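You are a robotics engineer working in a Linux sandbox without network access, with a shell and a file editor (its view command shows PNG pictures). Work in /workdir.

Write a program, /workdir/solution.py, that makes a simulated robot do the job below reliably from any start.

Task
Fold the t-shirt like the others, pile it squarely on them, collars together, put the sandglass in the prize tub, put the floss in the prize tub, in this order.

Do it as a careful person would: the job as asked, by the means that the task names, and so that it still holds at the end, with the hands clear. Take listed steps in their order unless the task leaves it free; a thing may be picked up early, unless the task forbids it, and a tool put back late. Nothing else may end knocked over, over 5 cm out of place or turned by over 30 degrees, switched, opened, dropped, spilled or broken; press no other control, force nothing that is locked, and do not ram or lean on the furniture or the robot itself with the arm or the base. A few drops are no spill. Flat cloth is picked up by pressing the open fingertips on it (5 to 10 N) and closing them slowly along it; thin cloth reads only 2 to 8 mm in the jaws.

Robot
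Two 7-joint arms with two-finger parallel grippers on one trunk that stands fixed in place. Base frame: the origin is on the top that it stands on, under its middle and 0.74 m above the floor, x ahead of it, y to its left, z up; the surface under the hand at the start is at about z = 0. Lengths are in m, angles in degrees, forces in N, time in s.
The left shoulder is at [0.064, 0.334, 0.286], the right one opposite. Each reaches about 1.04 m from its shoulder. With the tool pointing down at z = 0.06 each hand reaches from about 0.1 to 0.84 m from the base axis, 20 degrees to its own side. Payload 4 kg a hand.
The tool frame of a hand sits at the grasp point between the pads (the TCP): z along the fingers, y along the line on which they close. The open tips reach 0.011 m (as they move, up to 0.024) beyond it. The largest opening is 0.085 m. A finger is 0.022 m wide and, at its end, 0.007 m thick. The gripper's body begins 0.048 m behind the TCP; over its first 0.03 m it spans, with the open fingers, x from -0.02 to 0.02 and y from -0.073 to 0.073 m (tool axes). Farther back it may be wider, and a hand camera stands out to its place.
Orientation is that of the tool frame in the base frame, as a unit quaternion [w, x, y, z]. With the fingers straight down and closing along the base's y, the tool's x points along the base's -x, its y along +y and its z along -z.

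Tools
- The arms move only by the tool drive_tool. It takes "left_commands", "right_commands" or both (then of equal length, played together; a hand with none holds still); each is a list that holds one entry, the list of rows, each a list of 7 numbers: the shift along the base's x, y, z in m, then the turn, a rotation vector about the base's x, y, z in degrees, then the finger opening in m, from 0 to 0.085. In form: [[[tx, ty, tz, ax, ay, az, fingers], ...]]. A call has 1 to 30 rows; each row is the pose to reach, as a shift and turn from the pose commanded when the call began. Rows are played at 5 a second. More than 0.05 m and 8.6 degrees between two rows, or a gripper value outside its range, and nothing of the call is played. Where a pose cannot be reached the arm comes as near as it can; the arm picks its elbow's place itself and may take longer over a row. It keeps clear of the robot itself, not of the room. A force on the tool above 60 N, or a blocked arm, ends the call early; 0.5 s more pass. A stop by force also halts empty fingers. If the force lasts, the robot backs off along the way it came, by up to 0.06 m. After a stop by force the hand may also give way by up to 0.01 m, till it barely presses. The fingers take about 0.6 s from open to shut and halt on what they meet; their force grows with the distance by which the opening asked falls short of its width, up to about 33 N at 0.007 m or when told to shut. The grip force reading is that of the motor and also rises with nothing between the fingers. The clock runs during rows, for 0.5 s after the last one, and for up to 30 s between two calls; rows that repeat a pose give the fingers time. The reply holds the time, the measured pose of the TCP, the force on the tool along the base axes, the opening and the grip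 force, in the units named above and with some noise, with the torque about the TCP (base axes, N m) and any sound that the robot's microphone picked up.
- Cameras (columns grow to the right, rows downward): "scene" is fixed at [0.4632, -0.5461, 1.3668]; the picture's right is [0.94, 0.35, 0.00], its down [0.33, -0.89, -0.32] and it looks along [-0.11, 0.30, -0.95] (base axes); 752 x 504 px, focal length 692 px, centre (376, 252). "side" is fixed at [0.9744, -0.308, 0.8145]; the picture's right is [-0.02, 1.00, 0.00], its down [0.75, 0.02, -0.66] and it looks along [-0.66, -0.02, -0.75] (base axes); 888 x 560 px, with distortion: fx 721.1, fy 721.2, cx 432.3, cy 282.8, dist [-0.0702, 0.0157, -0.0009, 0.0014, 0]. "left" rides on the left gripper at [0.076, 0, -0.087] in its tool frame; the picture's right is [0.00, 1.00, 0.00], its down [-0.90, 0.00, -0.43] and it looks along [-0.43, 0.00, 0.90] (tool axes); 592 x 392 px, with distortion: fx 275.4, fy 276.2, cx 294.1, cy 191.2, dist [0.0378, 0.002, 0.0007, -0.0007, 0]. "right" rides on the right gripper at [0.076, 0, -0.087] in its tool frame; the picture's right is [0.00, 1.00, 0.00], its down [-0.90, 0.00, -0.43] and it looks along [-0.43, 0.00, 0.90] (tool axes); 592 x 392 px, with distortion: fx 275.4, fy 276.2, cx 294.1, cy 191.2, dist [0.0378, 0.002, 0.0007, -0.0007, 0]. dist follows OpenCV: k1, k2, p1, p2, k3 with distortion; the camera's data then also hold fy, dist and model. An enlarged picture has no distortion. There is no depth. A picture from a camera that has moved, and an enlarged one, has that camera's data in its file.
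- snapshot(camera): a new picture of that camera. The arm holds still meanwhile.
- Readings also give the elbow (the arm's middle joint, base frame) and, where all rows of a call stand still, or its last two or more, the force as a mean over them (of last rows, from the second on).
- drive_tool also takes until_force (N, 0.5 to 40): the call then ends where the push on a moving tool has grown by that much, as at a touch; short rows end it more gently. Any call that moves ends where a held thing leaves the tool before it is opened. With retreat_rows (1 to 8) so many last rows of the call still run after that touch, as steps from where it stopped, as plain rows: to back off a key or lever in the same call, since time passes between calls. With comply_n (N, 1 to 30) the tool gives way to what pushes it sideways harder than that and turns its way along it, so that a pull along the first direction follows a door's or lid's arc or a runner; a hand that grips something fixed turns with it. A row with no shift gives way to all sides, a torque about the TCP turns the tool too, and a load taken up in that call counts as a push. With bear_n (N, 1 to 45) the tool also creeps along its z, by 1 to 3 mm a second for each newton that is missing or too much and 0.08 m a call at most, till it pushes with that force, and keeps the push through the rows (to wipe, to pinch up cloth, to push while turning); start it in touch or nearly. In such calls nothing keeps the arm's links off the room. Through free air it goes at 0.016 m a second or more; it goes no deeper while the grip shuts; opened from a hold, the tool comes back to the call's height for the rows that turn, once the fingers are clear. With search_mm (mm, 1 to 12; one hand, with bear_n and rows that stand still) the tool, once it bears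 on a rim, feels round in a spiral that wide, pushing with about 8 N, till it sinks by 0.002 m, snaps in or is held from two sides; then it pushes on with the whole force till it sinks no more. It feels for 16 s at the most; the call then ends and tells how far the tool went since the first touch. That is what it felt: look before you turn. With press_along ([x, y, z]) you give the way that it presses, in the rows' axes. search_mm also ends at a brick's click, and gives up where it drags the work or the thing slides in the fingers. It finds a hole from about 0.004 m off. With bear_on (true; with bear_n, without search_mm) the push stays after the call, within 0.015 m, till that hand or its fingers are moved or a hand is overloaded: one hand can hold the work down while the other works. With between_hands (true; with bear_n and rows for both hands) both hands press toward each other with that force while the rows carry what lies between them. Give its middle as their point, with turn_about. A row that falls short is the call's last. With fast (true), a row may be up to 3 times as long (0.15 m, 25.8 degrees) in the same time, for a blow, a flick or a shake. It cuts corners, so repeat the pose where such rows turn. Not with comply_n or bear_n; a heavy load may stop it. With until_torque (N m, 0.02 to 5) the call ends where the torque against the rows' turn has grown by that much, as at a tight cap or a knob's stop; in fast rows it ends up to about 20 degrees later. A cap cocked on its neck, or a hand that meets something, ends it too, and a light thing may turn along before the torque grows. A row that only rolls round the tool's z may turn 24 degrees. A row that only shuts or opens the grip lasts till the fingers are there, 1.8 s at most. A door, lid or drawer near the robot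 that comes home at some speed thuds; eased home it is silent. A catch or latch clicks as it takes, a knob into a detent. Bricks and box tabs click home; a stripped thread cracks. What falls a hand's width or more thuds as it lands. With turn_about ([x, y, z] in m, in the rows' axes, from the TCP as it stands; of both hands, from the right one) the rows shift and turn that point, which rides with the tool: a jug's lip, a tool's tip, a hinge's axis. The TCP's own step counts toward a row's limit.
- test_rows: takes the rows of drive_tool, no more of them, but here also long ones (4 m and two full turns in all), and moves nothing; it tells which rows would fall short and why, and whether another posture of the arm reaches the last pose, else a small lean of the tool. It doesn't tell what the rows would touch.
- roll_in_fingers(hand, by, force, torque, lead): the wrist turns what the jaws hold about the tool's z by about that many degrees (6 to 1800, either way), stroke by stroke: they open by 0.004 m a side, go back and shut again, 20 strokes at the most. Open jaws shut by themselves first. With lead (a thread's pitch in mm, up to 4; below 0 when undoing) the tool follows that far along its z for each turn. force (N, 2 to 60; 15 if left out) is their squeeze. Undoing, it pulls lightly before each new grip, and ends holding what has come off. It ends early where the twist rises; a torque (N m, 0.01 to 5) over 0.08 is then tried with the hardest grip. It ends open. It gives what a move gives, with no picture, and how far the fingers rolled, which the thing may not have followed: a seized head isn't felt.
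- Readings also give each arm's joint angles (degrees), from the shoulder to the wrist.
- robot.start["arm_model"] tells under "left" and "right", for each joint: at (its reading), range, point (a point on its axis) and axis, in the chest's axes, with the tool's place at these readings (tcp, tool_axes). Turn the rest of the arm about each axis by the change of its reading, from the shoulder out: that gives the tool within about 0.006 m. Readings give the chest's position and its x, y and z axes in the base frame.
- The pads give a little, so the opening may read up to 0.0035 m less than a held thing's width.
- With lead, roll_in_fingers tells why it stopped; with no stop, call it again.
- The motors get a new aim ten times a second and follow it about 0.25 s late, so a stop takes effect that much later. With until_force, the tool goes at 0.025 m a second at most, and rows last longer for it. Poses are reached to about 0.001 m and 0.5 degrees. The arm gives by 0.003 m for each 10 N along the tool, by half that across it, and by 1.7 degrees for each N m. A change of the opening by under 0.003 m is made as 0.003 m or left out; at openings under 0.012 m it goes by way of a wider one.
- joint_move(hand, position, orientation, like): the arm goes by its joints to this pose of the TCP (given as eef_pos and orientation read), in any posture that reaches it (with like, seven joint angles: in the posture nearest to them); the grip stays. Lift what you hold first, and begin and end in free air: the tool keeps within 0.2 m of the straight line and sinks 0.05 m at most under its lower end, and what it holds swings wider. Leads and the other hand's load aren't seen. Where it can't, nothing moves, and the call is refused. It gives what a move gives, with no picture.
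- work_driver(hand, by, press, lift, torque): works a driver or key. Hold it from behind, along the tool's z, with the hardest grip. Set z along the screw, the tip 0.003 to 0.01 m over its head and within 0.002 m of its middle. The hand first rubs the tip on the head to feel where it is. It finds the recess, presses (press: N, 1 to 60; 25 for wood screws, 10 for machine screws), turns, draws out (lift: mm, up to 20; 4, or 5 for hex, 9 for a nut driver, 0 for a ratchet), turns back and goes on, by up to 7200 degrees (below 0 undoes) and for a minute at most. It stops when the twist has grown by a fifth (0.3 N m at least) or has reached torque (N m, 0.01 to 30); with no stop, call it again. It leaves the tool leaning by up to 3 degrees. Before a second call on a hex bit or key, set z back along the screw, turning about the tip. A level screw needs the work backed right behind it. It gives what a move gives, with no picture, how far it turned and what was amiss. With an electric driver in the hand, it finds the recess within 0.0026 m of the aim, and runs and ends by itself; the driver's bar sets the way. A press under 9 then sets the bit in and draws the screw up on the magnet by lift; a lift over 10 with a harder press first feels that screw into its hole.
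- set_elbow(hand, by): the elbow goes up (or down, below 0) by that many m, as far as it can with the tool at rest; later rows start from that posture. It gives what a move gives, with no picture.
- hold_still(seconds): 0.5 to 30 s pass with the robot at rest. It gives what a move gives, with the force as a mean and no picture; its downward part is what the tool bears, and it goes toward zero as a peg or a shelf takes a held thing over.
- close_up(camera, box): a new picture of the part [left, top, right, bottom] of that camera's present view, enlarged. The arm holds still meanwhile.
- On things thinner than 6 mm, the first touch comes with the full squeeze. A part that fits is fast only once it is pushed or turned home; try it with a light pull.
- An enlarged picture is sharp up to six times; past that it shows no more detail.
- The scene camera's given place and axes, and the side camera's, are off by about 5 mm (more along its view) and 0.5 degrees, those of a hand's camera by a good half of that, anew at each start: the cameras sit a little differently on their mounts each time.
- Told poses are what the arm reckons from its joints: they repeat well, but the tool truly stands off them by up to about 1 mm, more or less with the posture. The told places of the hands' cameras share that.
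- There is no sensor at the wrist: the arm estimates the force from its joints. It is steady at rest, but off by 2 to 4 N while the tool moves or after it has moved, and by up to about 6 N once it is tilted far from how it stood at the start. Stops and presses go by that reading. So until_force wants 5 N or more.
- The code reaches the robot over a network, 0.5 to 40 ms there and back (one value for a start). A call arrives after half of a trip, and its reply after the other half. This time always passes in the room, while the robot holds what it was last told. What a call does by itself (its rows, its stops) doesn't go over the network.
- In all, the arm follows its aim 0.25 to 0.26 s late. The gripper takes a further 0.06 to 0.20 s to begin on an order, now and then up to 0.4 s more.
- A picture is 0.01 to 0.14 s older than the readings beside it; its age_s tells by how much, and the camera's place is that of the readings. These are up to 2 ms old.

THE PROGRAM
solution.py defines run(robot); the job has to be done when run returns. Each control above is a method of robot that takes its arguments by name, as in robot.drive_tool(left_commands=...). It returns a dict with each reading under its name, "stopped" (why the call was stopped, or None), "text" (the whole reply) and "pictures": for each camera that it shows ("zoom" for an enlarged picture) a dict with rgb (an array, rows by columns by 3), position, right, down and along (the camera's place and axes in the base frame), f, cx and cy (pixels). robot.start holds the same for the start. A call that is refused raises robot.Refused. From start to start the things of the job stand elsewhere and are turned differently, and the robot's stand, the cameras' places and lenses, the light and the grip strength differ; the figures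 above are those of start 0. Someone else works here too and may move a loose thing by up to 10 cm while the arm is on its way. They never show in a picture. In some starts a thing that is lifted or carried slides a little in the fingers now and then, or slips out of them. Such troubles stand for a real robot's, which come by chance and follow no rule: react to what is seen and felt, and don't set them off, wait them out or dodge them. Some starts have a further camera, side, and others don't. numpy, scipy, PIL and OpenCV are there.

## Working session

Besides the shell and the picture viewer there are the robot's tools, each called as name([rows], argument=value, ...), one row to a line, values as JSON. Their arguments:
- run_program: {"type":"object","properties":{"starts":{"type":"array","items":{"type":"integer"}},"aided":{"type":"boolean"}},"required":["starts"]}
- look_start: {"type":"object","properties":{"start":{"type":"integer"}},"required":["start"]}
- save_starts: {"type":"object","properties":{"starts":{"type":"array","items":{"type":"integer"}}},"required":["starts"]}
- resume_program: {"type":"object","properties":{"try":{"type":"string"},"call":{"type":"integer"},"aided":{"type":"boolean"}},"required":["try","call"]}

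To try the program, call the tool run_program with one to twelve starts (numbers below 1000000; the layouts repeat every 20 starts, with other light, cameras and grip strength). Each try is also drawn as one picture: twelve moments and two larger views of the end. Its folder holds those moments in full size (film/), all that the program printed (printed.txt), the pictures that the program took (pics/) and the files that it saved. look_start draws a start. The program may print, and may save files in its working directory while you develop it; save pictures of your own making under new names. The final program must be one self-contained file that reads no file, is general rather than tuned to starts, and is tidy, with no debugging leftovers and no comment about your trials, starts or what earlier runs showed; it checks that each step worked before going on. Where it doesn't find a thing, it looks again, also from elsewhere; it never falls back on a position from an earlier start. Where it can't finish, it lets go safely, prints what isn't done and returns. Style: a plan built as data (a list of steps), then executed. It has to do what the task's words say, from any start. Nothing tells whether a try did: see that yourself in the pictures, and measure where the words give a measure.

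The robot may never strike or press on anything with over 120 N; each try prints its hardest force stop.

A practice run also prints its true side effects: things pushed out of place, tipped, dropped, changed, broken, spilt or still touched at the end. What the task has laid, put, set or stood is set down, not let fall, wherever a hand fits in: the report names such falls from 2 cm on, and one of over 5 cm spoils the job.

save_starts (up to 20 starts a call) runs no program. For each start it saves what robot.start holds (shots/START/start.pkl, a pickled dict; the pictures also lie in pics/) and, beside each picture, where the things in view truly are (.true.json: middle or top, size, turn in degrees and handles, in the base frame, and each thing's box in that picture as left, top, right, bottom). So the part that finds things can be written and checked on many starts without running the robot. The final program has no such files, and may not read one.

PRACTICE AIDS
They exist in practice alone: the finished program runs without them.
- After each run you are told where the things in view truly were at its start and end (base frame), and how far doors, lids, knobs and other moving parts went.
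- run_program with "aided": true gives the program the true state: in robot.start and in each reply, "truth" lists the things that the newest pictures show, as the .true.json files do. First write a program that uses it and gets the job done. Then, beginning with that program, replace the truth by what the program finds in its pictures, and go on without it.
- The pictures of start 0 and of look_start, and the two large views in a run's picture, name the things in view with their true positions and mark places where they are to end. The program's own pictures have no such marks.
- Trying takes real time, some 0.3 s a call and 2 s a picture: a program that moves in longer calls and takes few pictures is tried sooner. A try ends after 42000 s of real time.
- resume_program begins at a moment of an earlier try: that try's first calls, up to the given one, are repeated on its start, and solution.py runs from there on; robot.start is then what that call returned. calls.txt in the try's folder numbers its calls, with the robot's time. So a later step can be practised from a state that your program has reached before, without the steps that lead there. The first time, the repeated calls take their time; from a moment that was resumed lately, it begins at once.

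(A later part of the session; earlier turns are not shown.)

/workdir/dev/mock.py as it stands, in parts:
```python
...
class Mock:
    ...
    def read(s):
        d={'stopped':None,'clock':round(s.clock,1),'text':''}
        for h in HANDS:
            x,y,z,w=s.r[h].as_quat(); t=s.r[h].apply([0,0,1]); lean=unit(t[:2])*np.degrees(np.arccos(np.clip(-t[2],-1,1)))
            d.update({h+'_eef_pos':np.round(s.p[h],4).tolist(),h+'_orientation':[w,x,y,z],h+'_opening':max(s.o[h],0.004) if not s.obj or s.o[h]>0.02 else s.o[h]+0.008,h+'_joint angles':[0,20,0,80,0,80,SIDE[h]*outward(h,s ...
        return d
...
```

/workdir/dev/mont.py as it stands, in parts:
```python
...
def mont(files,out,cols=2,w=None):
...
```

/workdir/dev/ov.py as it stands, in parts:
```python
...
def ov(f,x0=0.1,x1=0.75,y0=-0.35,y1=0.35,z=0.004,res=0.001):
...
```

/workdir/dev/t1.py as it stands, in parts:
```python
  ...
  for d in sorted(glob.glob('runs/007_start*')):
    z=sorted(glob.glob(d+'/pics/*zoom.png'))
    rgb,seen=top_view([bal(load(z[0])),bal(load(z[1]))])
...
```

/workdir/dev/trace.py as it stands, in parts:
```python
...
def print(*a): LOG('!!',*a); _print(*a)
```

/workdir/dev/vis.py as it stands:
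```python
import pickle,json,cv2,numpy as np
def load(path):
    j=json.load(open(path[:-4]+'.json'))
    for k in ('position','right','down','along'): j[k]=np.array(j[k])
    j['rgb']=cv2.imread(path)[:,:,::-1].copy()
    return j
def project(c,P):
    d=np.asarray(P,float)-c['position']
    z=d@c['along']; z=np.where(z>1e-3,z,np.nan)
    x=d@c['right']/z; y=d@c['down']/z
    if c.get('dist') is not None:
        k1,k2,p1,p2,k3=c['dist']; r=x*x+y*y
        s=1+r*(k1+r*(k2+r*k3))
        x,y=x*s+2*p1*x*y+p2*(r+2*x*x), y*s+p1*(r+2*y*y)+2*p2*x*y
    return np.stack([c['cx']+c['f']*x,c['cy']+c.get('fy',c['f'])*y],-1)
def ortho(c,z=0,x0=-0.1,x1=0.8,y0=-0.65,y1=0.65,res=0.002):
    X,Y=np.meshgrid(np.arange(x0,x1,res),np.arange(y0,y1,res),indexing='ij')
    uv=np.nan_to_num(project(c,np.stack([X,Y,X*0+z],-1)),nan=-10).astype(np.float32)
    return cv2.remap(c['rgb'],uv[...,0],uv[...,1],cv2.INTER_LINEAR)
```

```bash
cd /workdir; ls runs/015_start68; cut -c1-260 runs/015_start68/log.txt | head -120
```

```text
calls.txt
film
film.png
log.txt
pics
printed.txt
solution.py
>> survey []
  pic 1 left [0.491 0.221 0.63 ]
  pic 2 right [ 0.49  -0.22   0.627]
>> measure_pile [[0.508, 0.407]]
  pic 3 left [0.509 0.409 0.5  ]
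  pic 4 left [0.529 0.197 0.57 ]
  <measure_pile None real 9 clk 6.9 None ('l', [0.4718, 0.1964, 0.4689], [0.8, 1.2, -1.6], 0.0853, [50, 10, 38, 69, -3, 92, -14]) ('r', [0.4598, -0.3701, 0.2596], [0.6, 2.0, 0.5], 0.0853, [4, 15, 13, 98, -4, 67, 10]) 
  pile Pile(frame=Frame(origin=array([0.50677991, 0.39682098]), angle=np.float64(-4.4846649169921875)), length=0.21841282653808594, width=0.18062582397460938, top=np.float64(0.04670524572538364))
  <survey None real 9 clk 6.9 None ('l', [0.4718, 0.1964, 0.4689], [0.8, 1.2, -1.6], 0.0853, [50, 10, 38, 69, -3, 92, -14]) ('r', [0.4598, -0.3701, 0.2596], [0.6, 2.0, 0.5], 0.0853, [4, 15, 13, 98, -4, 67, 10]) 
  pic 5 right [ 0.47  -0.02   0.607]
  <match (([0.307, 0.114], -60.34), 0.26, 0.0)
>> lay_by_tip ['Cloth', [0.473, -0.012]]
>> lay ['Cloth', {'left': [[0.41, 0.073], -61.867]}, ([0.41, 0.073], -61.867), ([0.635, 0.105], -150.0), 0.49]
>> pinch [{'left': [[0.41, 0.073], 118.133]}]
  <pinch None real 72 clk 16.6 None ('l', [0.4122, 0.0727, 0.026], [1.0, 0.6, 6.8], 0.0045, [47, 41, 16, 109, -20, 32, 44]) ('r', [0.4605, -0.3698, 0.2601], [-0.4, 0.6, -0.2], 0.0853, [5, 15, 14, 98, -4, 67, 10]) 
  <carry None real 182 clk 23.1 None ('l', [0.634, 0.1059, 0.029], [-0.8, -1.2, -1.4], 0.004, [26, 58, 9, 66, -9, 57, 134]) ('r', [0.4605, -0.3697, 0.2601], [-0.2, 0.7, -0.4], 0.0853, [5, 15, 14, 98, -4, 67, 10]) 
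  <release None real 197 clk 24.5 None ('l', [0.6338, 0.1066, 0.1484], [-0.2, -0.3, -1.0], 0.04, [26, 49, 10, 60, -7, 71, 133]) ('r', [0.4606, -0.3697, 0.26], [-0.3, 0.6, -0.4], 0.0853, [5, 15, 14, 98, -4, 67, 10]) 
  <lay {'left': [0.635, 0.105]} real 197 clk 24.5 None ('l', [0.6338, 0.1066, 0.1484], [-0.2, -0.3, -1.0], 0.04, [26, 49, 10, 60, -7, 71, 133]) ('r', [0.4606, -0.3697, 0.26], [-0.3, 0.6, -0.4], 0.0853, [5, 15, 14, 98, -4, 67, 10]) 
  <lay_by_tip [[0.635, 0.105]] real 197 clk 24.5 None ('l', [0.6338, 0.1066, 0.1484], [-0.2, -0.3, -1.0], 0.04, [26, 49, 10, 60, -7, 71, 133]) ('r', [0.4606, -0.3697, 0.26], [-0.3, 0.6, -0.4], 0.0853, [5, 15, 14, 98, -4, 67, 10]) 
  pic 6 right [ 0.424 -0.019  0.627]
  <match (([0.678, -0.027], -166.674), 0.466, 0.0)
>> lay_by_corners ['Cloth', [[0.639, 0.119], [0.271, -0.117]], 0.32, 0.36, 'function']
>> lay ['Cloth', {'left': [[0.624, 0.109], -145.706], 'right': [[0.283, -0.104], 47.103]}, ([0.454, 0.003], -58.04), ([0.305, 0.0], 0.0), 0.32]
>> pinch [{'left': [[0.624, 0.109], 214.294], 'right': [[0.283, -0.104], 227.103]}]
  elbow left [44.3, 55.1, 55.6, 64.1, -43.7, 80.6, -29.5] 31.1 -> [28.8, 47.4, 16.9, 63.4, -13.5, 70.8, -46.8] 33.1
  <pinch None real 251 clk 36.5 None ('l', [0.6257, 0.1084, 0.0255], [2.7, -3.2, 7.4], 0.0045, [28, 57, 14, 70, -16, 54, -44]) ('r', [0.2846, -0.1037, 0.0261], [0.6, -0.6, 8.3], 0.004, [41, 34, -5, 130, 12, 16, -10]) 
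  <carry None real 363 clk 43.0 None ('l', [0.303, 0.2036, 0.026], [1.0, 1.4, 0.0], 0.004, [35, 32, 11, 139, -32, 12, -86]) ('r', [0.3042, -0.2005, 0.0302], [1.6, 1.1, 0.7], 0.004, [24, 31, -5, 138, 15, 12, 62]) 
  <release None real 387 clk 44.8 None ('l', [0.303, 0.2034, 0.1455], [-1.5, 0.8, -1.8], 0.04, [56, 11, 34, 131, -11, 40, -107]) ('r', [0.3043, -0.2003, 0.1498], [1.0, 0.7, -0.8], 0.04, [14, 11, -15, 129, 5, 40, 72]) 
  <lay {'left': [0.305, 0.201], 'right': [0.305, -0.201]} real 387 clk 44.8 None ('l', [0.303, 0.2034, 0.1455], [-1.5, 0.8, -1.8], 0.04, [56, 11, 34, 131, -11, 40, -107]) ('r', [0.3043, -0.2003, 0.1498], [1.0, 0.7, -0.8], 0.04, [14, 11, -15, 129, 5, 40, 72]) 
  <lay_by_corners [[0.305, 0.201], [0.305, -0.201]] real 387 clk 44.8 None ('l', [0.303, 0.2034, 0.1455], [-1.5, 0.8, -1.8], 0.04, [56, 11, 34, 131, -11, 40, -107]) ('r', [0.3043, -0.2003, 0.1498], [1.0, 0.7, -0.8], 0.04, [14, 11, -15, 129, 5, 40, 72]) 
  pic 7 left [0.464 0.002 0.602]
  <match (([0.607, 0.02], -176.534), 0.737, 0.0)
>> lay_by_hem ['Cloth', ([0.607, 0.02], -176.534)]
>> lay ['Cloth', {'left': [[0.576, 0.159], -129.721], 'right': [[0.6, -0.123], 141.867]}, ([0.588, 0.018], 184.732), ([0.423, 0.258], 260.0), 0.42]
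>> pinch [{'left': [[0.576, 0.159], 50.279], 'right': [[0.6, -0.123], 141.867]}]
  elbow left [-14.5, 60.8, -74.9, 78.8, 58.4, 82.1, 71.2] 50.9 -> [9.2, 39.9, -15.5, 79.9, 11.2, 61.1, 102.9] 53.6
  <pinch None real 444 clk 56.9 None ('l', [0.5757, 0.1604, 0.0265], [0.3, -0.9, 6.0], 0.0032, [10, 50, -14, 86, 15, 44, 100]) ('r', [0.6014, -0.1204, 0.0266], [0.6, 2.5, 7.6], 0.0032, [27, 54, 12, 77, -13, 51, -49]) 
  <carry None real 548 clk 63.4 None ('l', [0.2826, 0.2848, 0.0282], [2.5, 0.3, -0.6], 0.0032, [11, 30, 1, 144, -5, 9, 49]) ('r', [0.5594, 0.2331, 0.0278], [-1.5, 0.4, 3.4], 0.0032, [49, 70, 1, 37, -1, 62, -11]) 
  <release None real 571 clk 65.7 None ('l', [0.2822, 0.2852, 0.1482], [0.4, 1.8, -0.7], 0.04, [14, 7, 4, 135, -1, 42, 45]) ('r', [0.5606, 0.2317, 0.1488], [1.3, 0.8, 0.7], 0.04, [49, 60, 1, 40, -1, 66, -11]) 
  <lay {'left': [0.284, 0.283], 'right': [0.562, 0.234]} real 571 clk 65.7 None ('l', [0.2822, 0.2852, 0.1482], [0.4, 1.8, -0.7], 0.04, [14, 7, 4, 135, -1, 42, 45]) ('r', [0.5606, 0.2317, 0.1488], [1.3, 0.8, 0.7], 0.04, [49, 60, 1, 40, -1, 66, -11]) 
  <lay_by_hem None real 571 clk 65.7 None ('l', [0.2822, 0.2852, 0.1482], [0.4, 1.8, -0.7], 0.04, [14, 7, 4, 135, -1, 42, 45]) ('r', [0.5606, 0.2317, 0.1488], [1.3, 0.8, 0.7], 0.04, [49, 60, 1, 40, -1, 66, -11]) 
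  pic 8 left [0.386 0.055 0.625]
  <match (([0.423, 0.276], -100.698), 1.0, 0.0)
>> lay_by_hem ['Cloth', ([0.423, 0.276], -100.698)]
>> lay ['Cloth', {'left': [[0.562, 0.246], -140.398], 'right': [[0.283, 0.297], -56.152]}, ([0.423, 0.271], -100.459), ([0.272, -0.03], 0.0), 0.42]
>> pinch [{'left': [[0.562, 0.246], 39.602], 'right': [[0.283, 0.297], 123.848]}]
  elbow left [-24.9, 55.8, -71.3, 85.1, 53.4, 78.0, 90.1] 74.9 -> [-11.2, 40.3, -35.7, 85.7, 25.5, 62.6, 110.4] 76.8
  <pinch None real 626 clk 80.2 None ('l', [0.5612, 0.2478, 0.0266], [1.2, 1.0, 7.2], 0.0035, [-8, 51, -30, 92, 33, 46, 105]) ('r', [0.2838, 0.2974, 0.0265], [2.1, 1.9, 7.9], 0.004, [74, 64, 11, 51, -11, 65, -121]) 
  <carry None real 734 clk 87.6 None ('l', [0.2714, 0.1127, 0.0299], [1.0, -1.2, -1.6], 0.0032, [38, 32, -10, 133, 21, 16, -27]) ('r', [0.2697, -0.1731, 0.0279], [1.8, 2.4, 0.0], 0.004, [35, 31, -3, 141, 14, 9, -7]) 
  <release None real 749 clk 89.2 None ('l', [0.2716, 0.1115, 0.1504], [0.5, 0.0, -0.9], 0.04, [29, 14, -20, 125, 8, 41, -14]) ('r', [0.2694, -0.1735, 0.1472], [1.0, 2.1, -0.7], 0.04, [25, 9, -14, 132, 5, 39, 2]) 
  <lay {'left': [0.272, 0.112], 'right': [0.272, -0.172]} real 749 clk 89.2 None ('l', [0.2716, 0.1115, 0.1504], [0.5, 0.0, -0.9], 0.04, [29, 14, -20, 125, 8, 41, -14]) ('r', [0.2694, -0.1735, 0.1472], [1.0, 2.1, -0.7], 0.04, [25, 9, -14, 132, 5, 39, 2]) 
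  <lay_by_hem None real 749 clk 89.2 None ('l', [0.2716, 0.1115, 0.1504], [0.5, 0.0, -0.9], 0.04, [29, 14, -20, 125, 8, 41, -14]) ('r', [0.2694, -0.1735, 0.1472], [1.0, 2.1, -0.7], 0.04, [25, 9, -14, 132, 5, 39, 2]) 
  pic 9 right [ 0.48  -0.032  0.622]
  <match (([0.264, -0.025], 0.172), 0.996, 0.0)
>> fold_side [-1, []]
  pic 10 right [ 0.468 -0.027  0.622]
  <match (([0.263, -0.025], 0.036), 0.996, 0.0)
>> fold_over [{'left': [0.018, -0.148], 'right': [0.296, -0.192]}, {'left': [0.018, -0.024], 'right': [0.296, 0.008]}, {'left': 180, 'right': 180}, 90, 0.038]
>> pinch [{'left': [[0.281, -0.165], 180.036], 'right': [[0.559, -0.209], 180.036]}, 0.04, [-0.0, 0.02], 0.0]
  <pinch None real 815 clk 101.4 None ('l', [0.2822, -0.1477, 0.0265], [-1.5, -0.2, 6.1], 0.0045, [59, 49, -11, 89, 12, 43, -75]) ('r', [0.5586, -0.1903, 0.0287], [-0.1, -1.3, 8.1], 0.0047, [13, 47, -5, 91, 7, 42, -21]) 
  <carry None real 854 clk 103.3 None ('l', [0.2814, -0.0741, 0.0338], [1.3, -1.0, -1.5], 0.004, [54, 42, -11, 103, 12, 36, -72]) ('r', [0.5575, -0.0444, 0.0348], [-0.1, 0.2, 3.5], 0.0047, [27, 52, -4, 77, 5, 51, -33]) 
  <release None real 877 clk 104.8 None ('l', [0.2809, -0.0739, 0.1537], [1.0, 0.3, -0.3], 0.0248, [54, 30, -11, 97, 7, 54, -67]) ('r', [0.557, -0.0452, 0.1542], [1.0, 1.0, 0.3], 0.0248, [27, 43, -5, 71, 4, 66, -32]) 
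  <fold_over None real 877 clk 104.8 None ('l', [0.2809, -0.0739, 0.1537], [1.0, 0.3, -0.3], 0.0248, [54, 30, -11, 97, 7, 54, -67]) ('r', [0.557, -0.0452, 0.1542], [1.0, 1.0, 0.3], 0.0248, [27, 43, -5, 71, 4, 66, -32]) 
  <fold_side None real 877 clk 104.8 None ('l', [0.2809, -0.0739, 0.1537], [1.0, 0.3, -0.3], 0.0248, [54, 30, -11, 97, 7, 54, -67]) ('r', [0.557, -0.0452, 0.1542], [1.0, 1.0, 0.3], 0.0248, [27, 43, -5, 71, 4, 66, -32]) 
>> fold_side [1, [-1]]
  pic 11 right [ 0.468 -0.027  0.623]
  <match (([0.26, -0.021], 0.769), 0.993, 0.0)
>> fold_over [{'right': [0.018, 0.144], 'left': [0.351, 0.165]}, {'right': [0.018, 0.028], 'left': [0.351, 0.019]}, {'right': 180, 'left': 180}, -90, 0.038]
>> pinch [{'right': [[0.276, 0.115], 180.769], 'left': [[0.609, 0.141], 180.769]}, 0.04, [0.0, -0.02], 0.0]
  <pinch None real 931 clk 112.9 None ('l', [0.6113, 0.1264, 0.0267], [-0.6, 3.4, 8.5], 0.004, [20, 54, 0, 74, 0, 52, -21]) ('r', [0.2757, 0.097, 0.0269], [0.3, 2.1, 6.7], 0.004, [56, 44, -10, 99, 11, 37, -72]) 
  <carry None real 964 clk 114.8 None ('l', [0.6093, 0.0294, 0.033], [-0.6, 1.4, 0.1], 0.004, [29, 58, 1, 63, -1, 59, -29]) ('r', [0.2781, 0.0337, 0.0349], [0.3, 1.4, 2.0], 0.0027, [52, 39, -10, 110, 12, 32, -69]) 
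  <release None real 987 clk 116.9 None ('l', [0.6092, 0.0286, 0.1507], [0.5, 0.6, -0.5], 0.0253, [29, 51, 1, 56, -1, 74, -29]) ('r', [0.2774, 0.0342, 0.1543], [0.9, 0.7, -0.3], 0.0248, [52, 26, -10, 104, 6, 51, -64]) 
  <fold_over None real 987 clk 116.9 None ('l', [0.6092, 0.0286, 0.1507], [0.5, 0.6, -0.5], 0.0253, [29, 51, 1, 56, -1, 74, -29]) ('r', [0.2774, 0.0342, 0.1543], [0.9, 0.7, -0.3], 0.0248, [52, 26, -10, 104, 6, 51, -64]) 
  <fold_side None real 987 clk 116.9 None ('l', [0.6092, 0.0286, 0.1507], [0.5, 0.6, -0.5], 0.0253, [29, 51, 1, 56, -1, 74, -29]) ('r', [0.2774, 0.0342, 0.1543], [0.9, 0.7, -0.3], 0.0248, [52, 26, -10, 104, 6, 51, -64]) 
>> fold_half []
  pic 12 left [0.469 0.029 0.623]
  <match (([0.256, -0.024], 1.99), 0.999, 0.001)
>> fold_over [{'left': [0.414, 0.065], 'right': [0.421, -0.065]}, {'left': [0.004, 0.065], 'right': [0.002, -0.065]}, {'left': 270.0, 'right': 90.0}, 180, 0.04]
>> pinch [{'left': [[0.66, 0.055], 271.99], 'right': [[0.671, -0.075], 91.99]}, 0.04, [-0.02, -0.001], 0.0]
  elbow right [37.1, 60.9, 48.8, 44.1, -41.4, 87.0, -93.3] 123.5 -> [29.0, 57.1, 20.6, 43.2, -17.5, 81.8, -103.0] 125.2
  <release None real 1077 clk 131.6 None ('l', [0.6388, 0.0538, 0.1409], [-0.1, -0.2, -2.0], 0.0305, [31, 54, 15, 52, -13, 76, -111]) ('r', [0.6519, -0.0757, 0.1429], [0.5, 0.2, 1.2], 0.03, [31, 55, 20, 51, -17, 77, -102]) 
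!! fold it in half: the fingers missed the cloth
>> stand_clear []
  elbow right [-50.6, 30.6, -68.7, 96.7, 30.0, 73.7, -24.4] 134.2 -> [-27.9, 18.1, -29.4, 97.4, 9.9, 67.0, -4.3] 136.3
  <stand_clear None real 1081 clk 136.3 None ('l', [0.457, 0.3716, 0.2522], [1.0, -1.5, -1.4], 0.0305, [-42, 23, -50, 98, 19, 68, -13]) ('r', [0.4589, -0.3705, 0.255], [0.8, 0.4, 0.9], 0.03, [-28, 18, -29, 97, 10, 67, -4]) 
>> fold_half []
  pic 13 right [ 0.468 -0.01   0.603]
  <match (([0.255, -0.02], 1.623), 0.997, 0.001)
>> fold_over [{'left': [0.398, 0.065], 'right': [0.413, -0.065]}, {'left': [0.008, 0.065], 'right': [0.007, -0.065]}, {'left': 270.0, 'right': 90.0}, 180, 0.04]
>> pinch [{'left': [[0.643, 0.056], 271.623], 'right': [[0.662, -0.074], 91.623]}, 0.04, [-0.02, -0.001], 0.0]
  elbow left [39.9, 57.2, 41.8, 50.8, -34.2, 82.5, -99.8] 141.9 -> [30.1, 53.7, 13.7, 50.3, -11.2, 77.7, -110.7] 143.6
  <pinch None real 1132 clk 146.6 None ('l', [0.6238, 0.0566, 0.0288], [1.9, -0.8, 7.3], 0.0065, [32, 59, 13, 63, -13, 59, -109]) ('r', [0.6429, -0.073, 0.0283], [2.4, 0.3, 6.6], 0.0032, [17, 62, -16, 59, 16, 61, -121]) 
  <carry None real 1204 clk 149.8 None ('l', [0.2864, 0.0476, 0.036], [-0.3, -0.9, 6.3], 0.0045, [59, 34, 10, 122, -15, 24, -128]) ('r', [0.2895, -0.0847, 0.0362], [-0.5, 0.5, 1.8], 0.0025, [38, 34, -12, 126, 18, 22, -154]) 
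  <release None real 1268 clk 152.9 None ('l', [0.2862, 0.0467, 0.1532], [0.6, -0.3, -2.8], 0.0255, [63, 20, 15, 115, -7, 46, -136]) ('r', [0.2905, -0.0857, 0.1543], [-0.2, 1.1, 0.4], 0.0245, [36, 17, -14, 119, 6, 44, -141]) 
  <fold_over None real 1268 clk 152.9 None ('l', [0.2862, 0.0467, 0.1532], [0.6, -0.3, -2.8], 0.0255, [63, 20, 15, 115, -7, 46, -136]) ('r', [0.2905, -0.0857, 0.1543], [-0.2, 1.1, 0.4], 0.0245, [36, 17, -14, 119, 6, 44, -141]) 
  <fold_half None real 1268 clk 152.9 None ('l', [0.2862, 0.0467, 0.1532], [0.6, -0.3, -2.8], 0.0255, [63, 20, 15, 115, -7, 46, -136]) ('r', [0.2905, -0.0857, 0.1543], [-0.2, 1.1, 0.4], 0.0245, [36, 17, -14, 119, 6, 44, -141]) 
>> pile_up []
>> measure_pile [[0.507, 0.397]]
  elbow right [-54.7, 40.7, -84.5, 97.1, 41.5, 80.8, -36.1] 157.5 -> [-28.2, 18.0, -29.4, 97.8, 9.8, 66.5, -4.1] 160.0
  pic 14 left [0.504 0.397 0.494]
  <measure_pile None real 1275 clk 160.0 None ('l', [0.4632, 0.4375, 0.3929], [1.3, -0.1, -2.0], 0.0853, [-58, 15, -47, 80, 1, 83, 58]) ('r', [0.4585, -0.371, 0.2543], [-0.3, 0.6, 0.2], 0.0245, [-28, 18, -29, 98, 10, 66, -4]) 
  pile Pile(frame=Frame(origin=array([0.5061076 , 0.39702066]), angle=np.float64(-4.1346588134765625)), length=0.21944558715820311, width=0.18034320068359375, top=np.float64(0.04670524572538364))
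  pic 15 right [ 0.353 -0.019  0.622]
  <match (([0.258, -0.023], 4.166), 0.991, 0.001)
>> pinch [{'left': [[0.272, 0.043], 274.166], 'right': [[0.279, -0.086], 94.166]}, 0.048, [0.024, 0.002], 0.0]
  elbow left [99.7, 28.7, 64.3, 117.8, -32.5, 54.1, -112.3] 165.6 -> [71.5, 19.0, 23.3, 117.0, -10.7, 46.3, -136.4] 167.7
  <pinch None real 1376 clk 171.5 None ('l', [0.2931, 0.0448, 0.0327], [-2.5, 0.3, 11.3], 0.0047, [63, 36, 17, 121, -24, 26, -121]) ('r', [0.3016, -0.0851, 0.0326], [-1.3, 0.0, 8.0], 0.0055, [38, 34, -10, 125, 16, 22, -147]) 
  <carry None real 1528 clk 179.5 None ('l', [0.4164, 0.4719, 0.0824], [2.9, -0.3, 4.1], 0.0053, [-36, 26, -18, 142, -32, -15, -32]) ('r', [0.4077, 0.3395, 0.0875], [4.2, 0.0, 8.7], 0.0045, [60, 56, -6, 64, 9, 35, -163]) 
  <release None real 1573 clk 183.1 None ('l', [0.3933, 0.4718, 0.1978], [0.0, 0.1, -2.1], 0.03, [13, 6, 40, 126, -9, 34, -53]) ('r', [0.3837, 0.3399, 0.1992], [-0.3, 1.3, 1.1], 0.03, [63, 48, -3, 58, 4, 49, -161]) 
>> check_pile []
  elbow right [-50.5, 30.3, -67.8, 96.2, 29.0, 73.5, -23.4] 186.6 -> [-25.0, 17.6, -25.1, 97.1, 7.9, 67.0, -2.3] 188.8
  pic 16 left [0.508 0.399 0.516]
  <check_pile None real 1577 clk 188.8 None ('l', [0.467, 0.4385, 0.4143], [-0.6, 0.4, -1.9], 0.0853, [-59, 16, -50, 75, 2, 88, 56]) ('r', [0.4602, -0.3702, 0.2568], [0.4, 0.2, 0.7], 0.03, [-25, 18, -25, 97, 8, 67, -2]) 
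  <pile_up None real 1577 clk 188.8 None ('l', [0.467, 0.4385, 0.4143], [-0.6, 0.4, -1.9], 0.0853, [-59, 16, -50, 75, 2, 88, 56]) ('r', [0.4602, -0.3702, 0.2568], [0.4, 0.2, 0.7], 0.03, [-25, 18, -25, 97, 8, 67, -2]) 
>> put_in_tub ['sandglass']
>> find ['tub', 0.037, 'right']
  pic 17 right [ 0.432 -0.354  0.271]
  <find [([0.435, -0.349], 98.471), 0.109, 0.099, {'position': [0.432, -0.354, 0.271], 'right': [-0.005, -1.0, 0.001], 'down': [-0.972, 0.005, 0.234], 'along' real 1579 clk 190.6 None ('l', [0.4604, 0.3713, 0.255], [1.1, 1.6, -1.0], 0.0853, [-15, 16, -11, 98, 
>> grasp ['sandglass', 'right']
>> find ['sandglass', 0.076, 'right']
```

View /workdir/runs/015_start68/film.png

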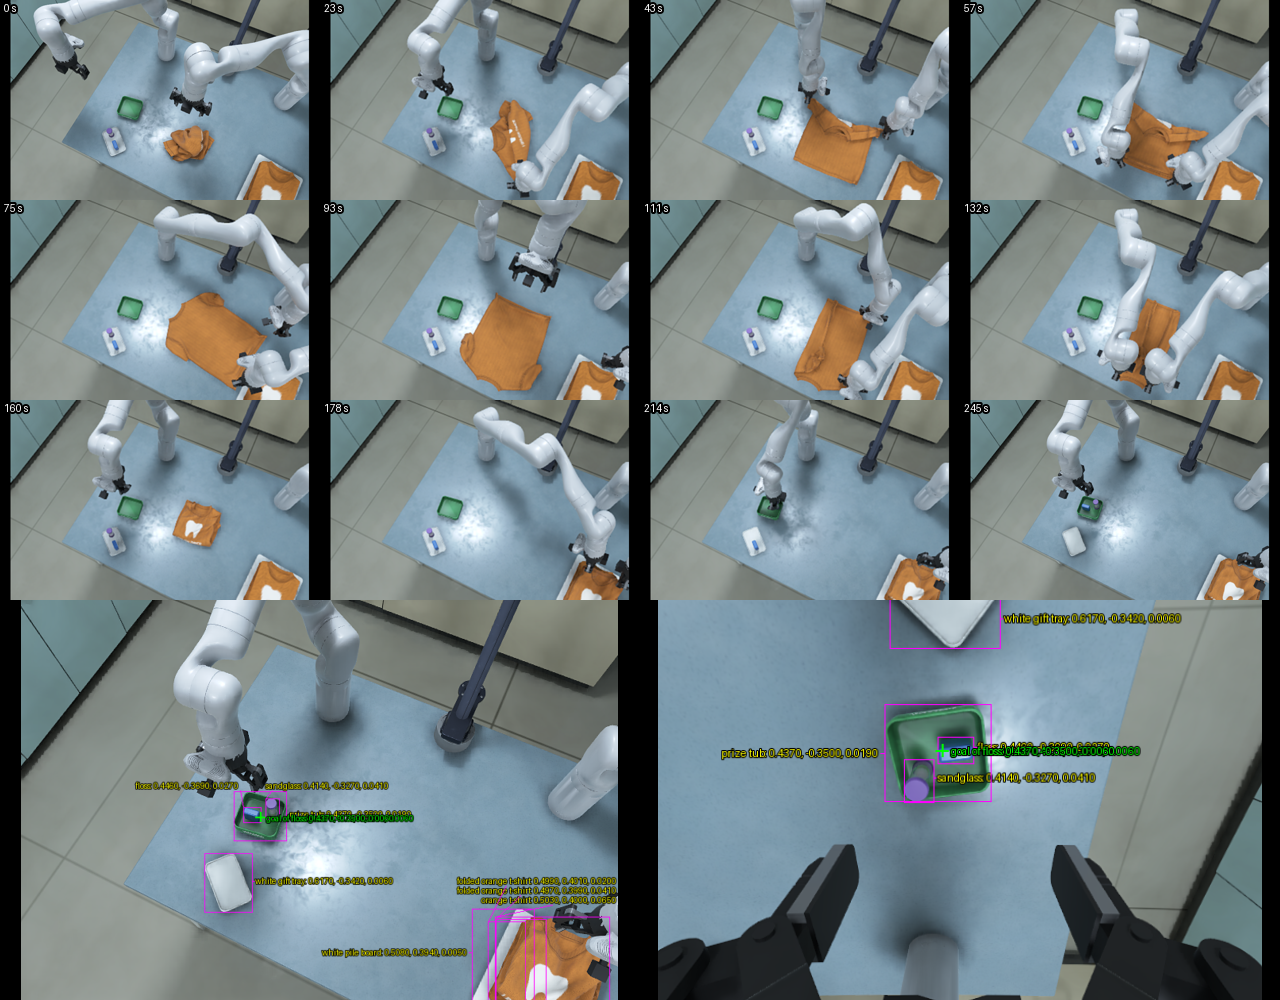

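```bash
cd /workdir; cat dev/ov.py; cat dev/mont.py; for s in 60 61 62 63 64 65 66 68; do echo $s $(ls runs/015_start$s/pics/*.png | wc -l) $(tail -1 runs/015_start$s/log.txt | cut -c1-60); done; ls runs/015_start68/pics | head -8
```

```text
import sys; sys.path.insert(0,'/workdir/dev')
from vis import *
from mont import mont
def ov(f,x0=0.1,x1=0.75,y0=-0.35,y1=0.35,z=0.004,res=0.001):
    c=load(f)
    o=ortho(c,z,x0,x1,y0,y1,res)[:,:,::-1].copy()
    g=o.copy()
    for x in np.arange(np.ceil(x0*10)/10,x1,0.1): r=int(round((x-x0)/res)); cv2.line(g,(0,r),(2000,r),(255,255,255),1); cv2.putText(o,'%.1f'%x,(0,r+12),0,0.4,(0,0,255))
    for y in np.arange(np.ceil(y0*10)/10,y1,0.1): r=int(round((y-y0)/res)); cv2.line(g,(r,0),(r,2000),(255,255,255),1); cv2.putText(o,'%.1f'%y,(r,o.shape[0]-6),0,0.4,(0,0,255))
    o=cv2.addWeighted(o,0.7,g,0.3,0)
    cv2.putText(o,f.replace('runs/','').replace('pics/','')[:-4],(40,14),0,0.45,(0,0,255))
    return o
if __name__=='__main__':
    box=[float(v) for v in sys.argv[3].split(',')]
    mont([ov(f,*box) for f in sys.argv[4:]],'/workdir/v/m.png',int(sys.argv[1]),int(sys.argv[2]))
import sys,cv2,numpy as np,os
def mont(files,out,cols=2,w=None):
    ims=[cv2.imread(f) if isinstance(f,str) else f for f in files]
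    w=w or max(i.shape[1] for i in ims)
    ims=[cv2.resize(i,(w,int(i.shape[0]*w/i.shape[1])),interpolation=cv2.INTER_AREA) for i in ims]
    h=max(i.shape[0] for i in ims)
    ims=[np.vstack([i,np.zeros((h-i.shape[0],w,3),np.uint8)]) for i in ims]
    for i,f in zip(ims,files):
        if isinstance(f,str): cv2.putText(i,os.path.basename(f)[:-4],(4,14),0,0.45,(0,0,255),1)
    while len(ims)%cols: ims.append(ims[0]*0)
    cv2.imwrite(out,np.vstack([np.hstack(ims[i:i+cols]) for i in range(0,len(ims),cols)]))
if __name__=='__main__':
    mont(sys.argv[3:],'/workdir/v/m.png',int(sys.argv[1]),int(sys.argv[2]))
60 62 !! Not done: spread the t-shirt face down; fold in its right
61 42 <stand_clear None real 3120 clk 479.8 None ('l', [0.4601,
62 82 <stand_clear None real 5561 clk 823.2 None ('l', [0.4604,
63 37 !! Not done: fold it in half; lay it on the pile; put the sa
64 100 <stand_clear None real 10502 clk 1327.7 None ('l', [0.4598
65 49 !! Not done: spread the t-shirt face down; fold in its right
66 84 <stand_clear None real 7913 clk 1038.9 None ('l', [0.4609,
68 31 <stand_clear None real 1634 clk 245.1 None ('l', [0.4604,
000_left.json
000_left.png
000_right.json
000_right.png
000_scene.json
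000_scene.png
000_side.json
000_side.png
```

```bash
cd /workdir; cat > dev/pk.py <<'E'
# usage: pk.py RUNDIR COLS WIDTH box n n n ...   (n = pic numbers of log.txt; a-b ranges)
import sys,glob; sys.path.insert(0,'/workdir/dev')
from ov import *
d=sys.argv[1]; fs=sorted(glob.glob(d+'/pics/*zoom.png'))
box=[float(v) for v in sys.argv[4].split(',')]
ns=[]
for a in sys.argv[5:]:
    if '-' in a: x,y=a.split('-'); ns+=range(int(x),int(y)+1)
    else: ns.append(int(a))
ims=[]
for n in ns:
    o=ov(fs[n-1],*box); cv2.putText(o,str(n),(10,60),0,1.5,(0,0,255),3); ims.append(o)
mont(ims,'/workdir/v/m.png',int(sys.argv[2]),int(sys.argv[3]))
E
python3 dev/pk.py runs/015_start68 4 400 0.15,0.75,-0.3,0.3 5-13 15
```

```text
(no output)
```

View /workdir/v/m.png

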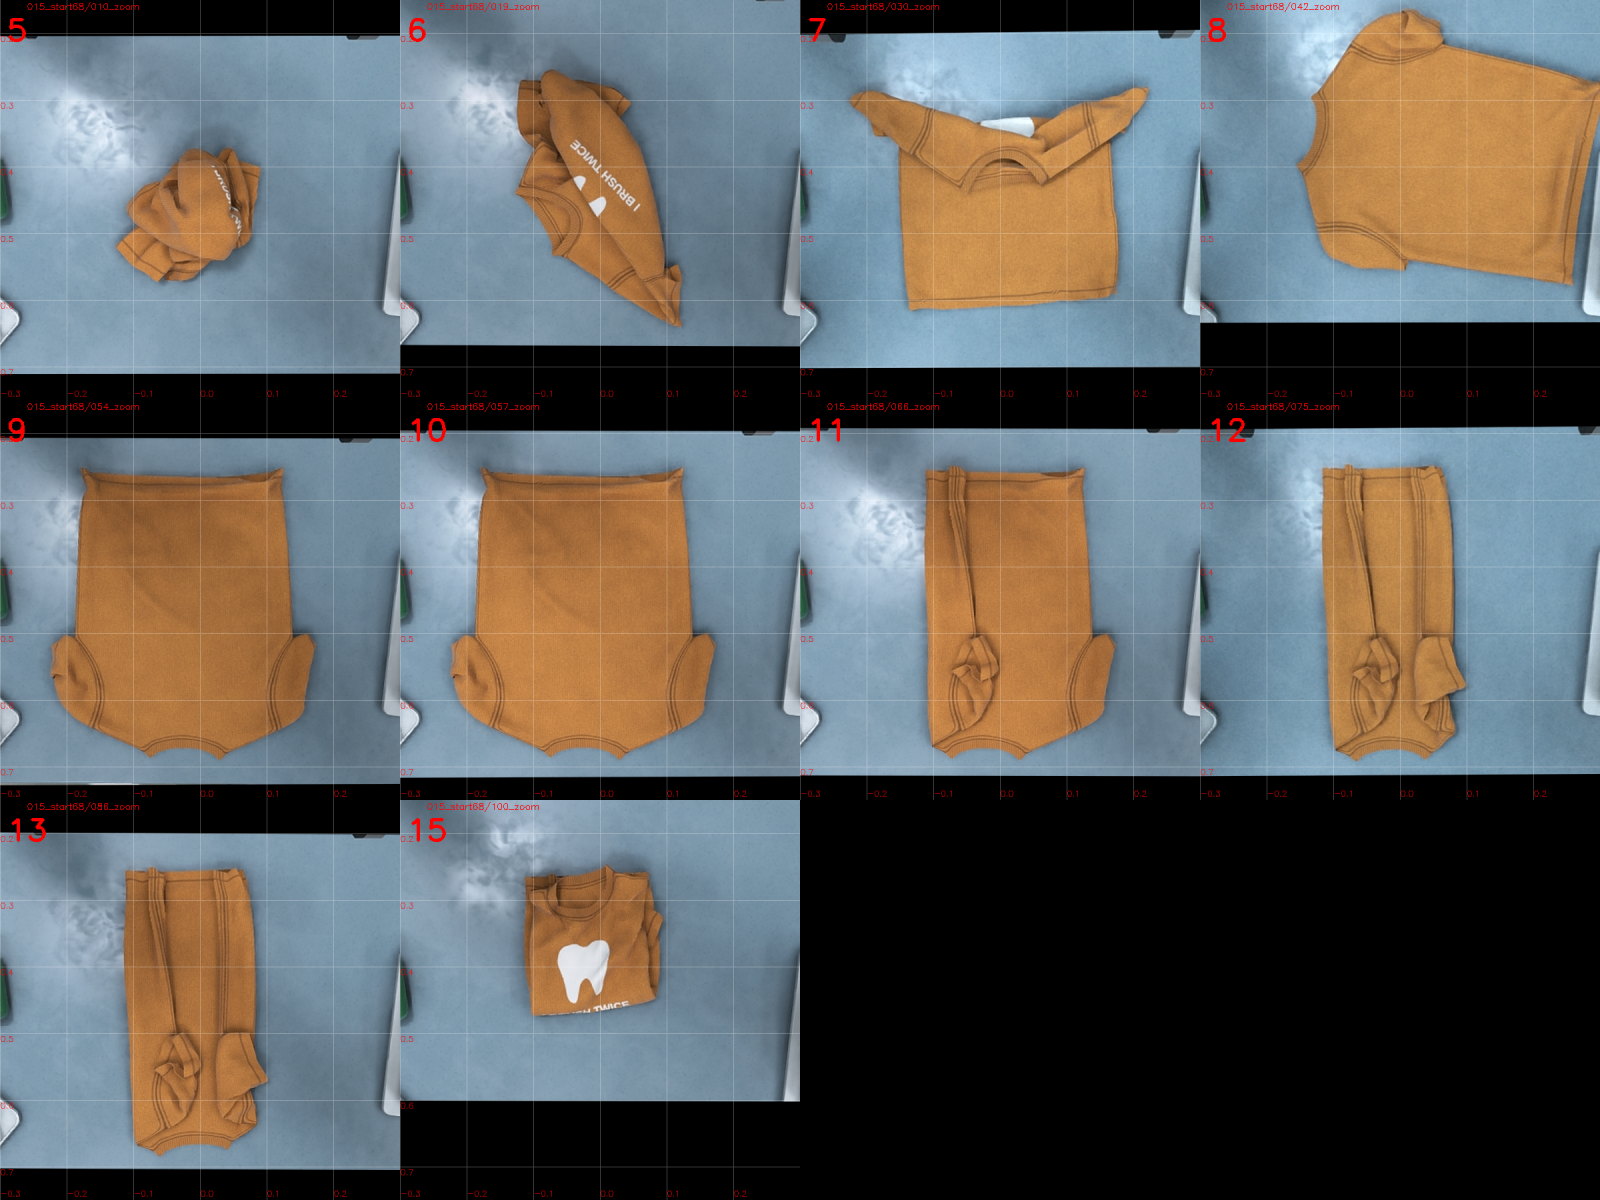

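```bash
cd /workdir; cat > dev/piles.py <<'E'
# usage: piles.py RUNDIR... : packet before the carry, and the pile after it
import sys,glob,re; sys.path.insert(0,'/workdir/dev')
from ov import *
ims=[]
for d in sys.argv[1:]:
    fs=sorted(glob.glob(d+'/pics/*zoom.png')); L=open(d+'/log.txt').read().split('\n')
    idx=[i for i,l in enumerate(L) if l.startswith('>> check_pile')]
    if not idx: continue
    i=idx[-1]
    after=next(int(l.split()[1]) for l in L[i:] if l.startswith('  pic'))
    before=after-1
    for n,z in ((before,0.015),(after,0.065)):
        c=load(fs[n-1]); x,y=c['position'][:2]
        o=ov(fs[n-1],x-0.16,x+0.16,y-0.16,y+0.16,z,0.0008); ims.append(o)
mont(ims[0::2]+ims[1::2],'/workdir/v/m.png',len(ims)//2,400)
E
python3 dev/piles.py runs/015_start{61,62,64,66,68}
```

```text
(no output)
```

View /workdir/v/m.png

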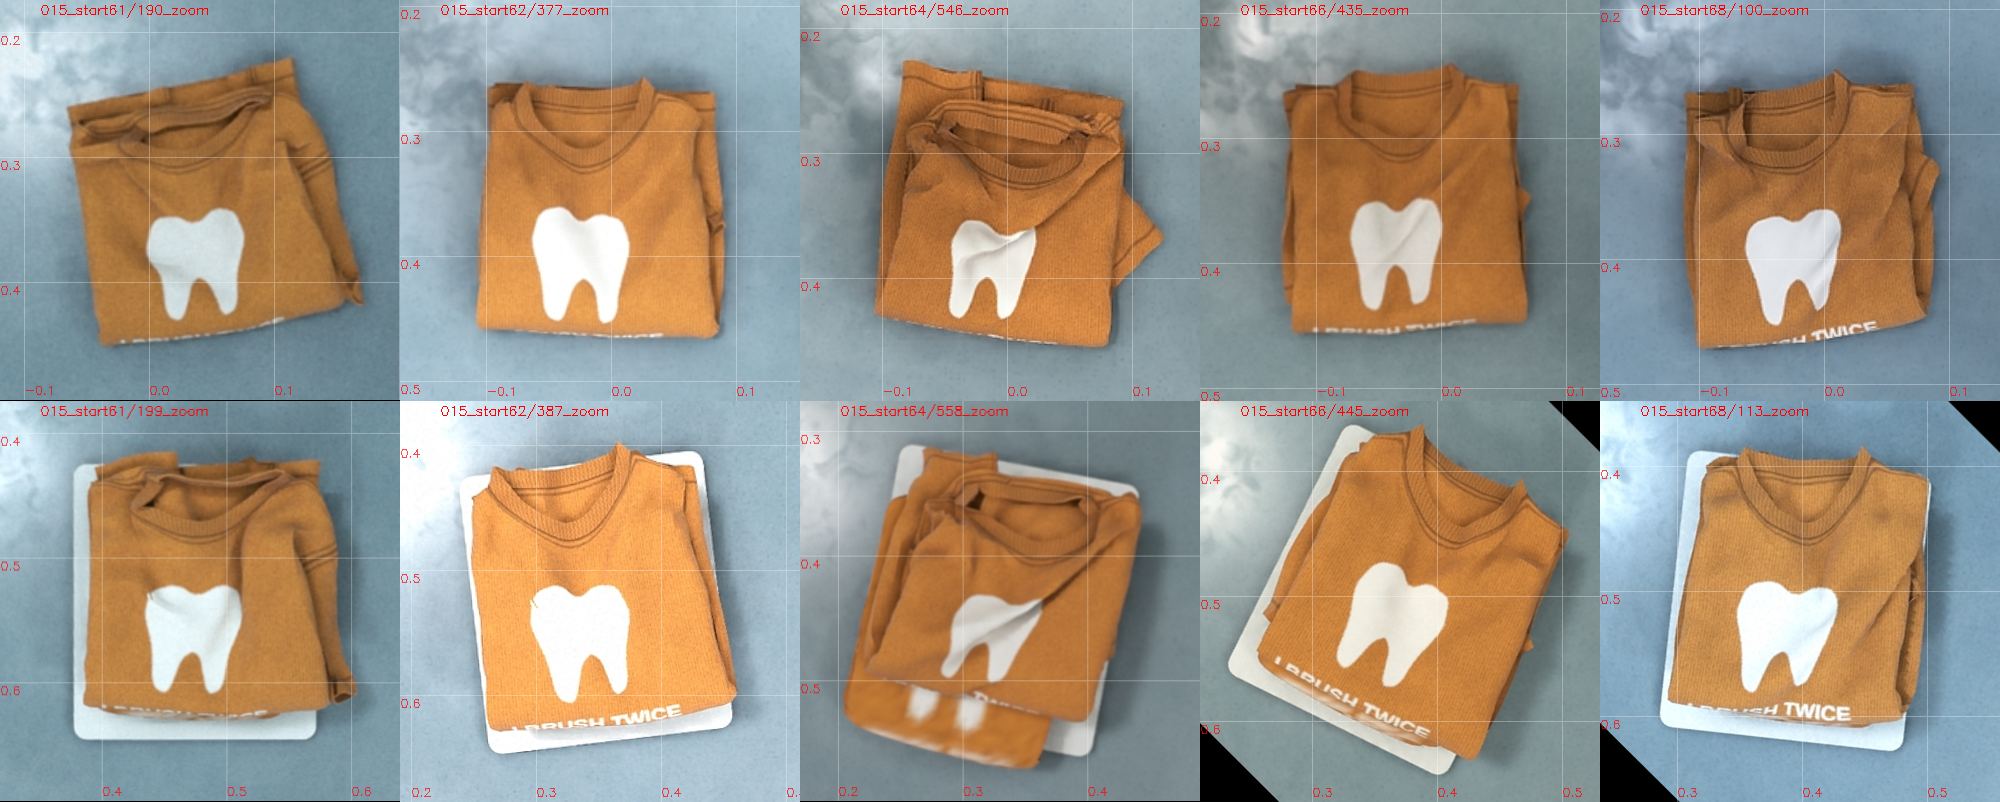

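```bash
cd /workdir; cat > dev/brief.py <<'E'
import sys,re
for d in sys.argv[1:]:
    print('==',d); out=[]; clk=0
    for l in open(d+'/log.txt'):
        m=re.search(r'clk ([\d.]+)',l)
        if m: clk=float(m.group(1))
        if l.startswith('  pic'): out.append('p'+l.split()[1])
        elif l.startswith('  <match'):
            v=re.findall(r'-?[\d.]+',l); out.append('[%s %s]'%(v[3],v[4]))
        elif l.startswith('>> lay_by'): out.append(l.split()[1][7:].upper()+('' if 'corners' not in l else ('2' if '0.32, 0.36' in l else '3'))+'@%d'%clk)
        elif l.startswith('>> fold_side') or l.startswith('>> fold_half') or l.startswith('>> pile_up') or l.startswith('>> put_in') or l.startswith('>> lay_aside'): out.append(l.split()[1].upper()+'@%d'%clk)
        elif l.startswith('!!'): out.append('!!'+l.split(':')[-1].strip()[:22]+'\n')
        elif l.startswith('>> repose'): out.append('r')
        elif l.startswith('  SHORT'): out.append('s')
        elif l.startswith('  elbow'): out.append('e')
    print(' '.join(out))
E
python3 dev/brief.py runs/015_start{60,61,62,63}
```

```text
== runs/015_start60
p1 p2 p3 p4 p5 [0.26 0.0] TIP@10 p6 [0.417 0.001] CORNERS2@27 e p7 p8 [0.837 0.002] HEM@46 p9 [0.958 0.0] HEM@69 e p10 [0.945 0.0] HEM@92 p11 [0.954 0.0] TIP@111 p12 [0.47 0.024] CORNERS2@129 e p13 p14 [0.616 0.008] CORNERS3@154 e p15 [0.751 0.006] CORNERS3@180 !!row 1 steps farther th
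 s s p16 p17 s e r s p18 [0.196 0.0] TIP@243 s e r s s p19 s r s p20 [0.256 0.001] TIP@271 s e r s !!the hands do not get t
 e p21 p22 s r s p23 [0.278 0.0] TIP@290 e s s p24 s r s p25 [0.252 0.0] TIP@311 s r s !!the hands do not get t
 p26 p27 s r s p28 [0.224 0.0] TIP@323 e s s p29 s r s p30 [0.275 0.0] TIP@343 s e r s !!the hands do not get t
 e p31 p32 s r s p33 [0.248 0.0] TIP@360 s r s s p34 s r s p35 [0.283 0.0] TIP@385 s r s !!the hands do not get t
 p36 p37 s r s p38 [0.285 0.0] TIP@397 !!row 1 steps farther th
 s p39 p40 p41 [0.248 0.0] TIP@437 p42 [0.434 0.0] TIP@455 e p43 [0.539 0.001] CORNERS2@474 e p44 [0.654 0.001] CORNERS3@494 e s s p45 [0.327 0.0] CORNERS3@513 p46 [0.776 0.001] HEM@532 e e p47 [0.999 0.0] HEM@560 p48 [0.917 0.0] TIP@580 e s s p49 [0.256 0.0] TIP@598 s s p50 s r p51 [0.275 0.0] TIP@626 e r e p52 [0.305 0.0] TIP@647 p53 [0.405 0.003] CORNERS2@665 e p54 [0.573 0.012] CORNERS3@685 p55 [0.776 0.0] CORNERS3@708 e !!row 1 steps farther th
 s s p56 p57 p58 [0.232 0.0] TIP@768 s r s !!the hands do not get t
 !!spread the t-shirt fac

== runs/015_start61
r p1 p2 p3 p4 p5 [0.259 0.0] TIP@14 e p6 [0.487 0.0] CORNERS2@33 p7 [0.655 0.003] CORNERS3@51 !!row 1 steps farther th
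 s p8 p9 p10 [0.336 0.0] TIP@107 e p11 [0.474 0.003] CORNERS2@128 p12 [0.639 0.001] CORNERS3@148 p13 [0.953 0.012] CORNERS3@168 e !!row 1 steps farther th
 s s e r p14 p15 p16 [0.194 0.0] TIP@238 p17 [0.358 0.0] CORNERS2@254 p18 [0.489 0.0] CORNERS3@272 p19 [0.801 0.0] HEM@292 e p20 [1.0 0.0] HEM@315 e p21 [1.0 0.001] FOLD_SIDE@341 p22 [1.0 0.001] FOLD_SIDE@355 p23 [0.987 0.0] FOLD_HALF@369 p24 [0.998 0.0] PILE_UP@385 e r p25 p26 [0.994 0.026] p27 PUT_IN_TUB@424 p28 p29 p30 e p31 p32 s p33 PUT_IN_TUB@453 p34 p35 e p36 p37 s p38
== runs/015_start62
p1 p2 p3 p4 p5 [0.257 0.0] TIP@6 p6 [0.439 0.0] CORNERS2@23 p7 [0.708 0.001] CORNERS3@39 s s p8 [0.327 0.0] CORNERS3@54 s s p9 [0.388 0.003] CORNERS3@73 p10 [0.669 0.0] TIP@93 p11 [0.493 0.005] CORNERS2@110 p12 p13 [0.668 0.004] CORNERS3@129 p14 [0.929 0.001] CORNERS3@152 s s p15 [0.37 0.0] CORNERS3@173 s s LAY_ASIDE@182 s !!the shirt slipped or t
 p16 p17 p18 [0.37 0.0] TIP@193 e p19 [0.528 0.012] CORNERS2@215 p20 p21 [0.645 0.007] CORNERS3@234 e p22 e p23 [0.771 0.004] HEM@258 p24 [0.999 0.0] HEM@283 p25 [0.917 0.0] TIP@301 p26 [0.57 0.004] CORNERS2@320 r p27 p28 [0.796 0.001] HEM@349 p29 [0.998 0.0] HEM@368 p30 [0.932 0.002] TIP@388 p31 [0.396 0.013] CORNERS2@405 p32 p33 [0.513 0.002] CORNERS3@424 e p34 [0.988 0.012] HEM@449 !!the fingers missed the
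 p35 p36 p37 p38 [0.989 0.015] HEM@465 !!the fingers missed the
 p39 p40 p41 p42 [0.986 0.011] HEM@484 !!the fingers missed the
 p43 p44 p45 p46 [0.977 0.01] HEM@503 e !!the fingers missed the
 p47 p48 p49 p50 [0.975 0.01] TIP@524 p51 [0.499 0.022] CORNERS2@547 e p52 p53 [0.592 0.011] CORNERS3@571 p54 p55 [0.989 0.006] HEM@592 e e p56 [0.913 0.003] TIP@617 p57 [0.553 0.004] CORNERS2@638 p58 p59 [0.849 0.008] HEM@656 p60 [1.0 0.0] FOLD_SIDE@679 p61 [1.0 0.0] FOLD_SIDE@693 p62 [0.994 0.0] FOLD_HALF@705 p63 [0.998 0.002] e !!the fingers missed the
 e e FOLD_HALF@727 p64 [0.994 0.0] e PILE_UP@743 e p65 p66 [0.992 0.0] e p67 PUT_IN_TUB@777 p68 p69 p70 p71 p72 s p73 PUT_IN_TUB@801 p74 p75 p76 p77 s p78
== runs/015_start63
p1 p2 p3 p4 p5 [0.241 0.0] TIP@10 !!row 1 steps farther th
 p6 p7 p8 [0.22 0.0] TIP@50 s s p9 p10 [0.279 0.0] TIP@64 s r s !!the hands do not get t
 p11 p12 p13 [0.263 0.001] TIP@76 p14 [0.463 0.021] CORNERS2@96 e p15 p16 [0.68 0.002] CORNERS3@119 p17 p18 [0.955 0.003] CORNERS3@142 p19 p20 [0.707 0.004] CORNERS3@163 p21 p22 [0.956 0.007] TIP@186 p23 [0.431 0.001] CORNERS2@208 p24 p25 [0.836 0.008] HEM@224 e p26 [1.0 0.004] HEM@249 e p27 [0.999 0.003] FOLD_SIDE@273 p28 [0.999 0.003] e FOLD_SIDE@290 p29 [0.999 0.005] FOLD_HALF@301 p30 [0.997 0.0] e !!the fingers missed the
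 e FOLD_HALF@321 p31 [0.999 0.0] !!the fingers missed the
 e FOLD_HALF@339 p32 [0.998 0.0] !!the fingers missed the
 e FOLD_HALF@355 p33 [0.998 0.0] !!the fingers missed the
 e !!fold it in half; lay i
```

```bash
cd /workdir; python3 dev/pk.py runs/015_start61 6 330 0.1,0.75,-0.35,0.35 5-28
```

```text
(no output)
```

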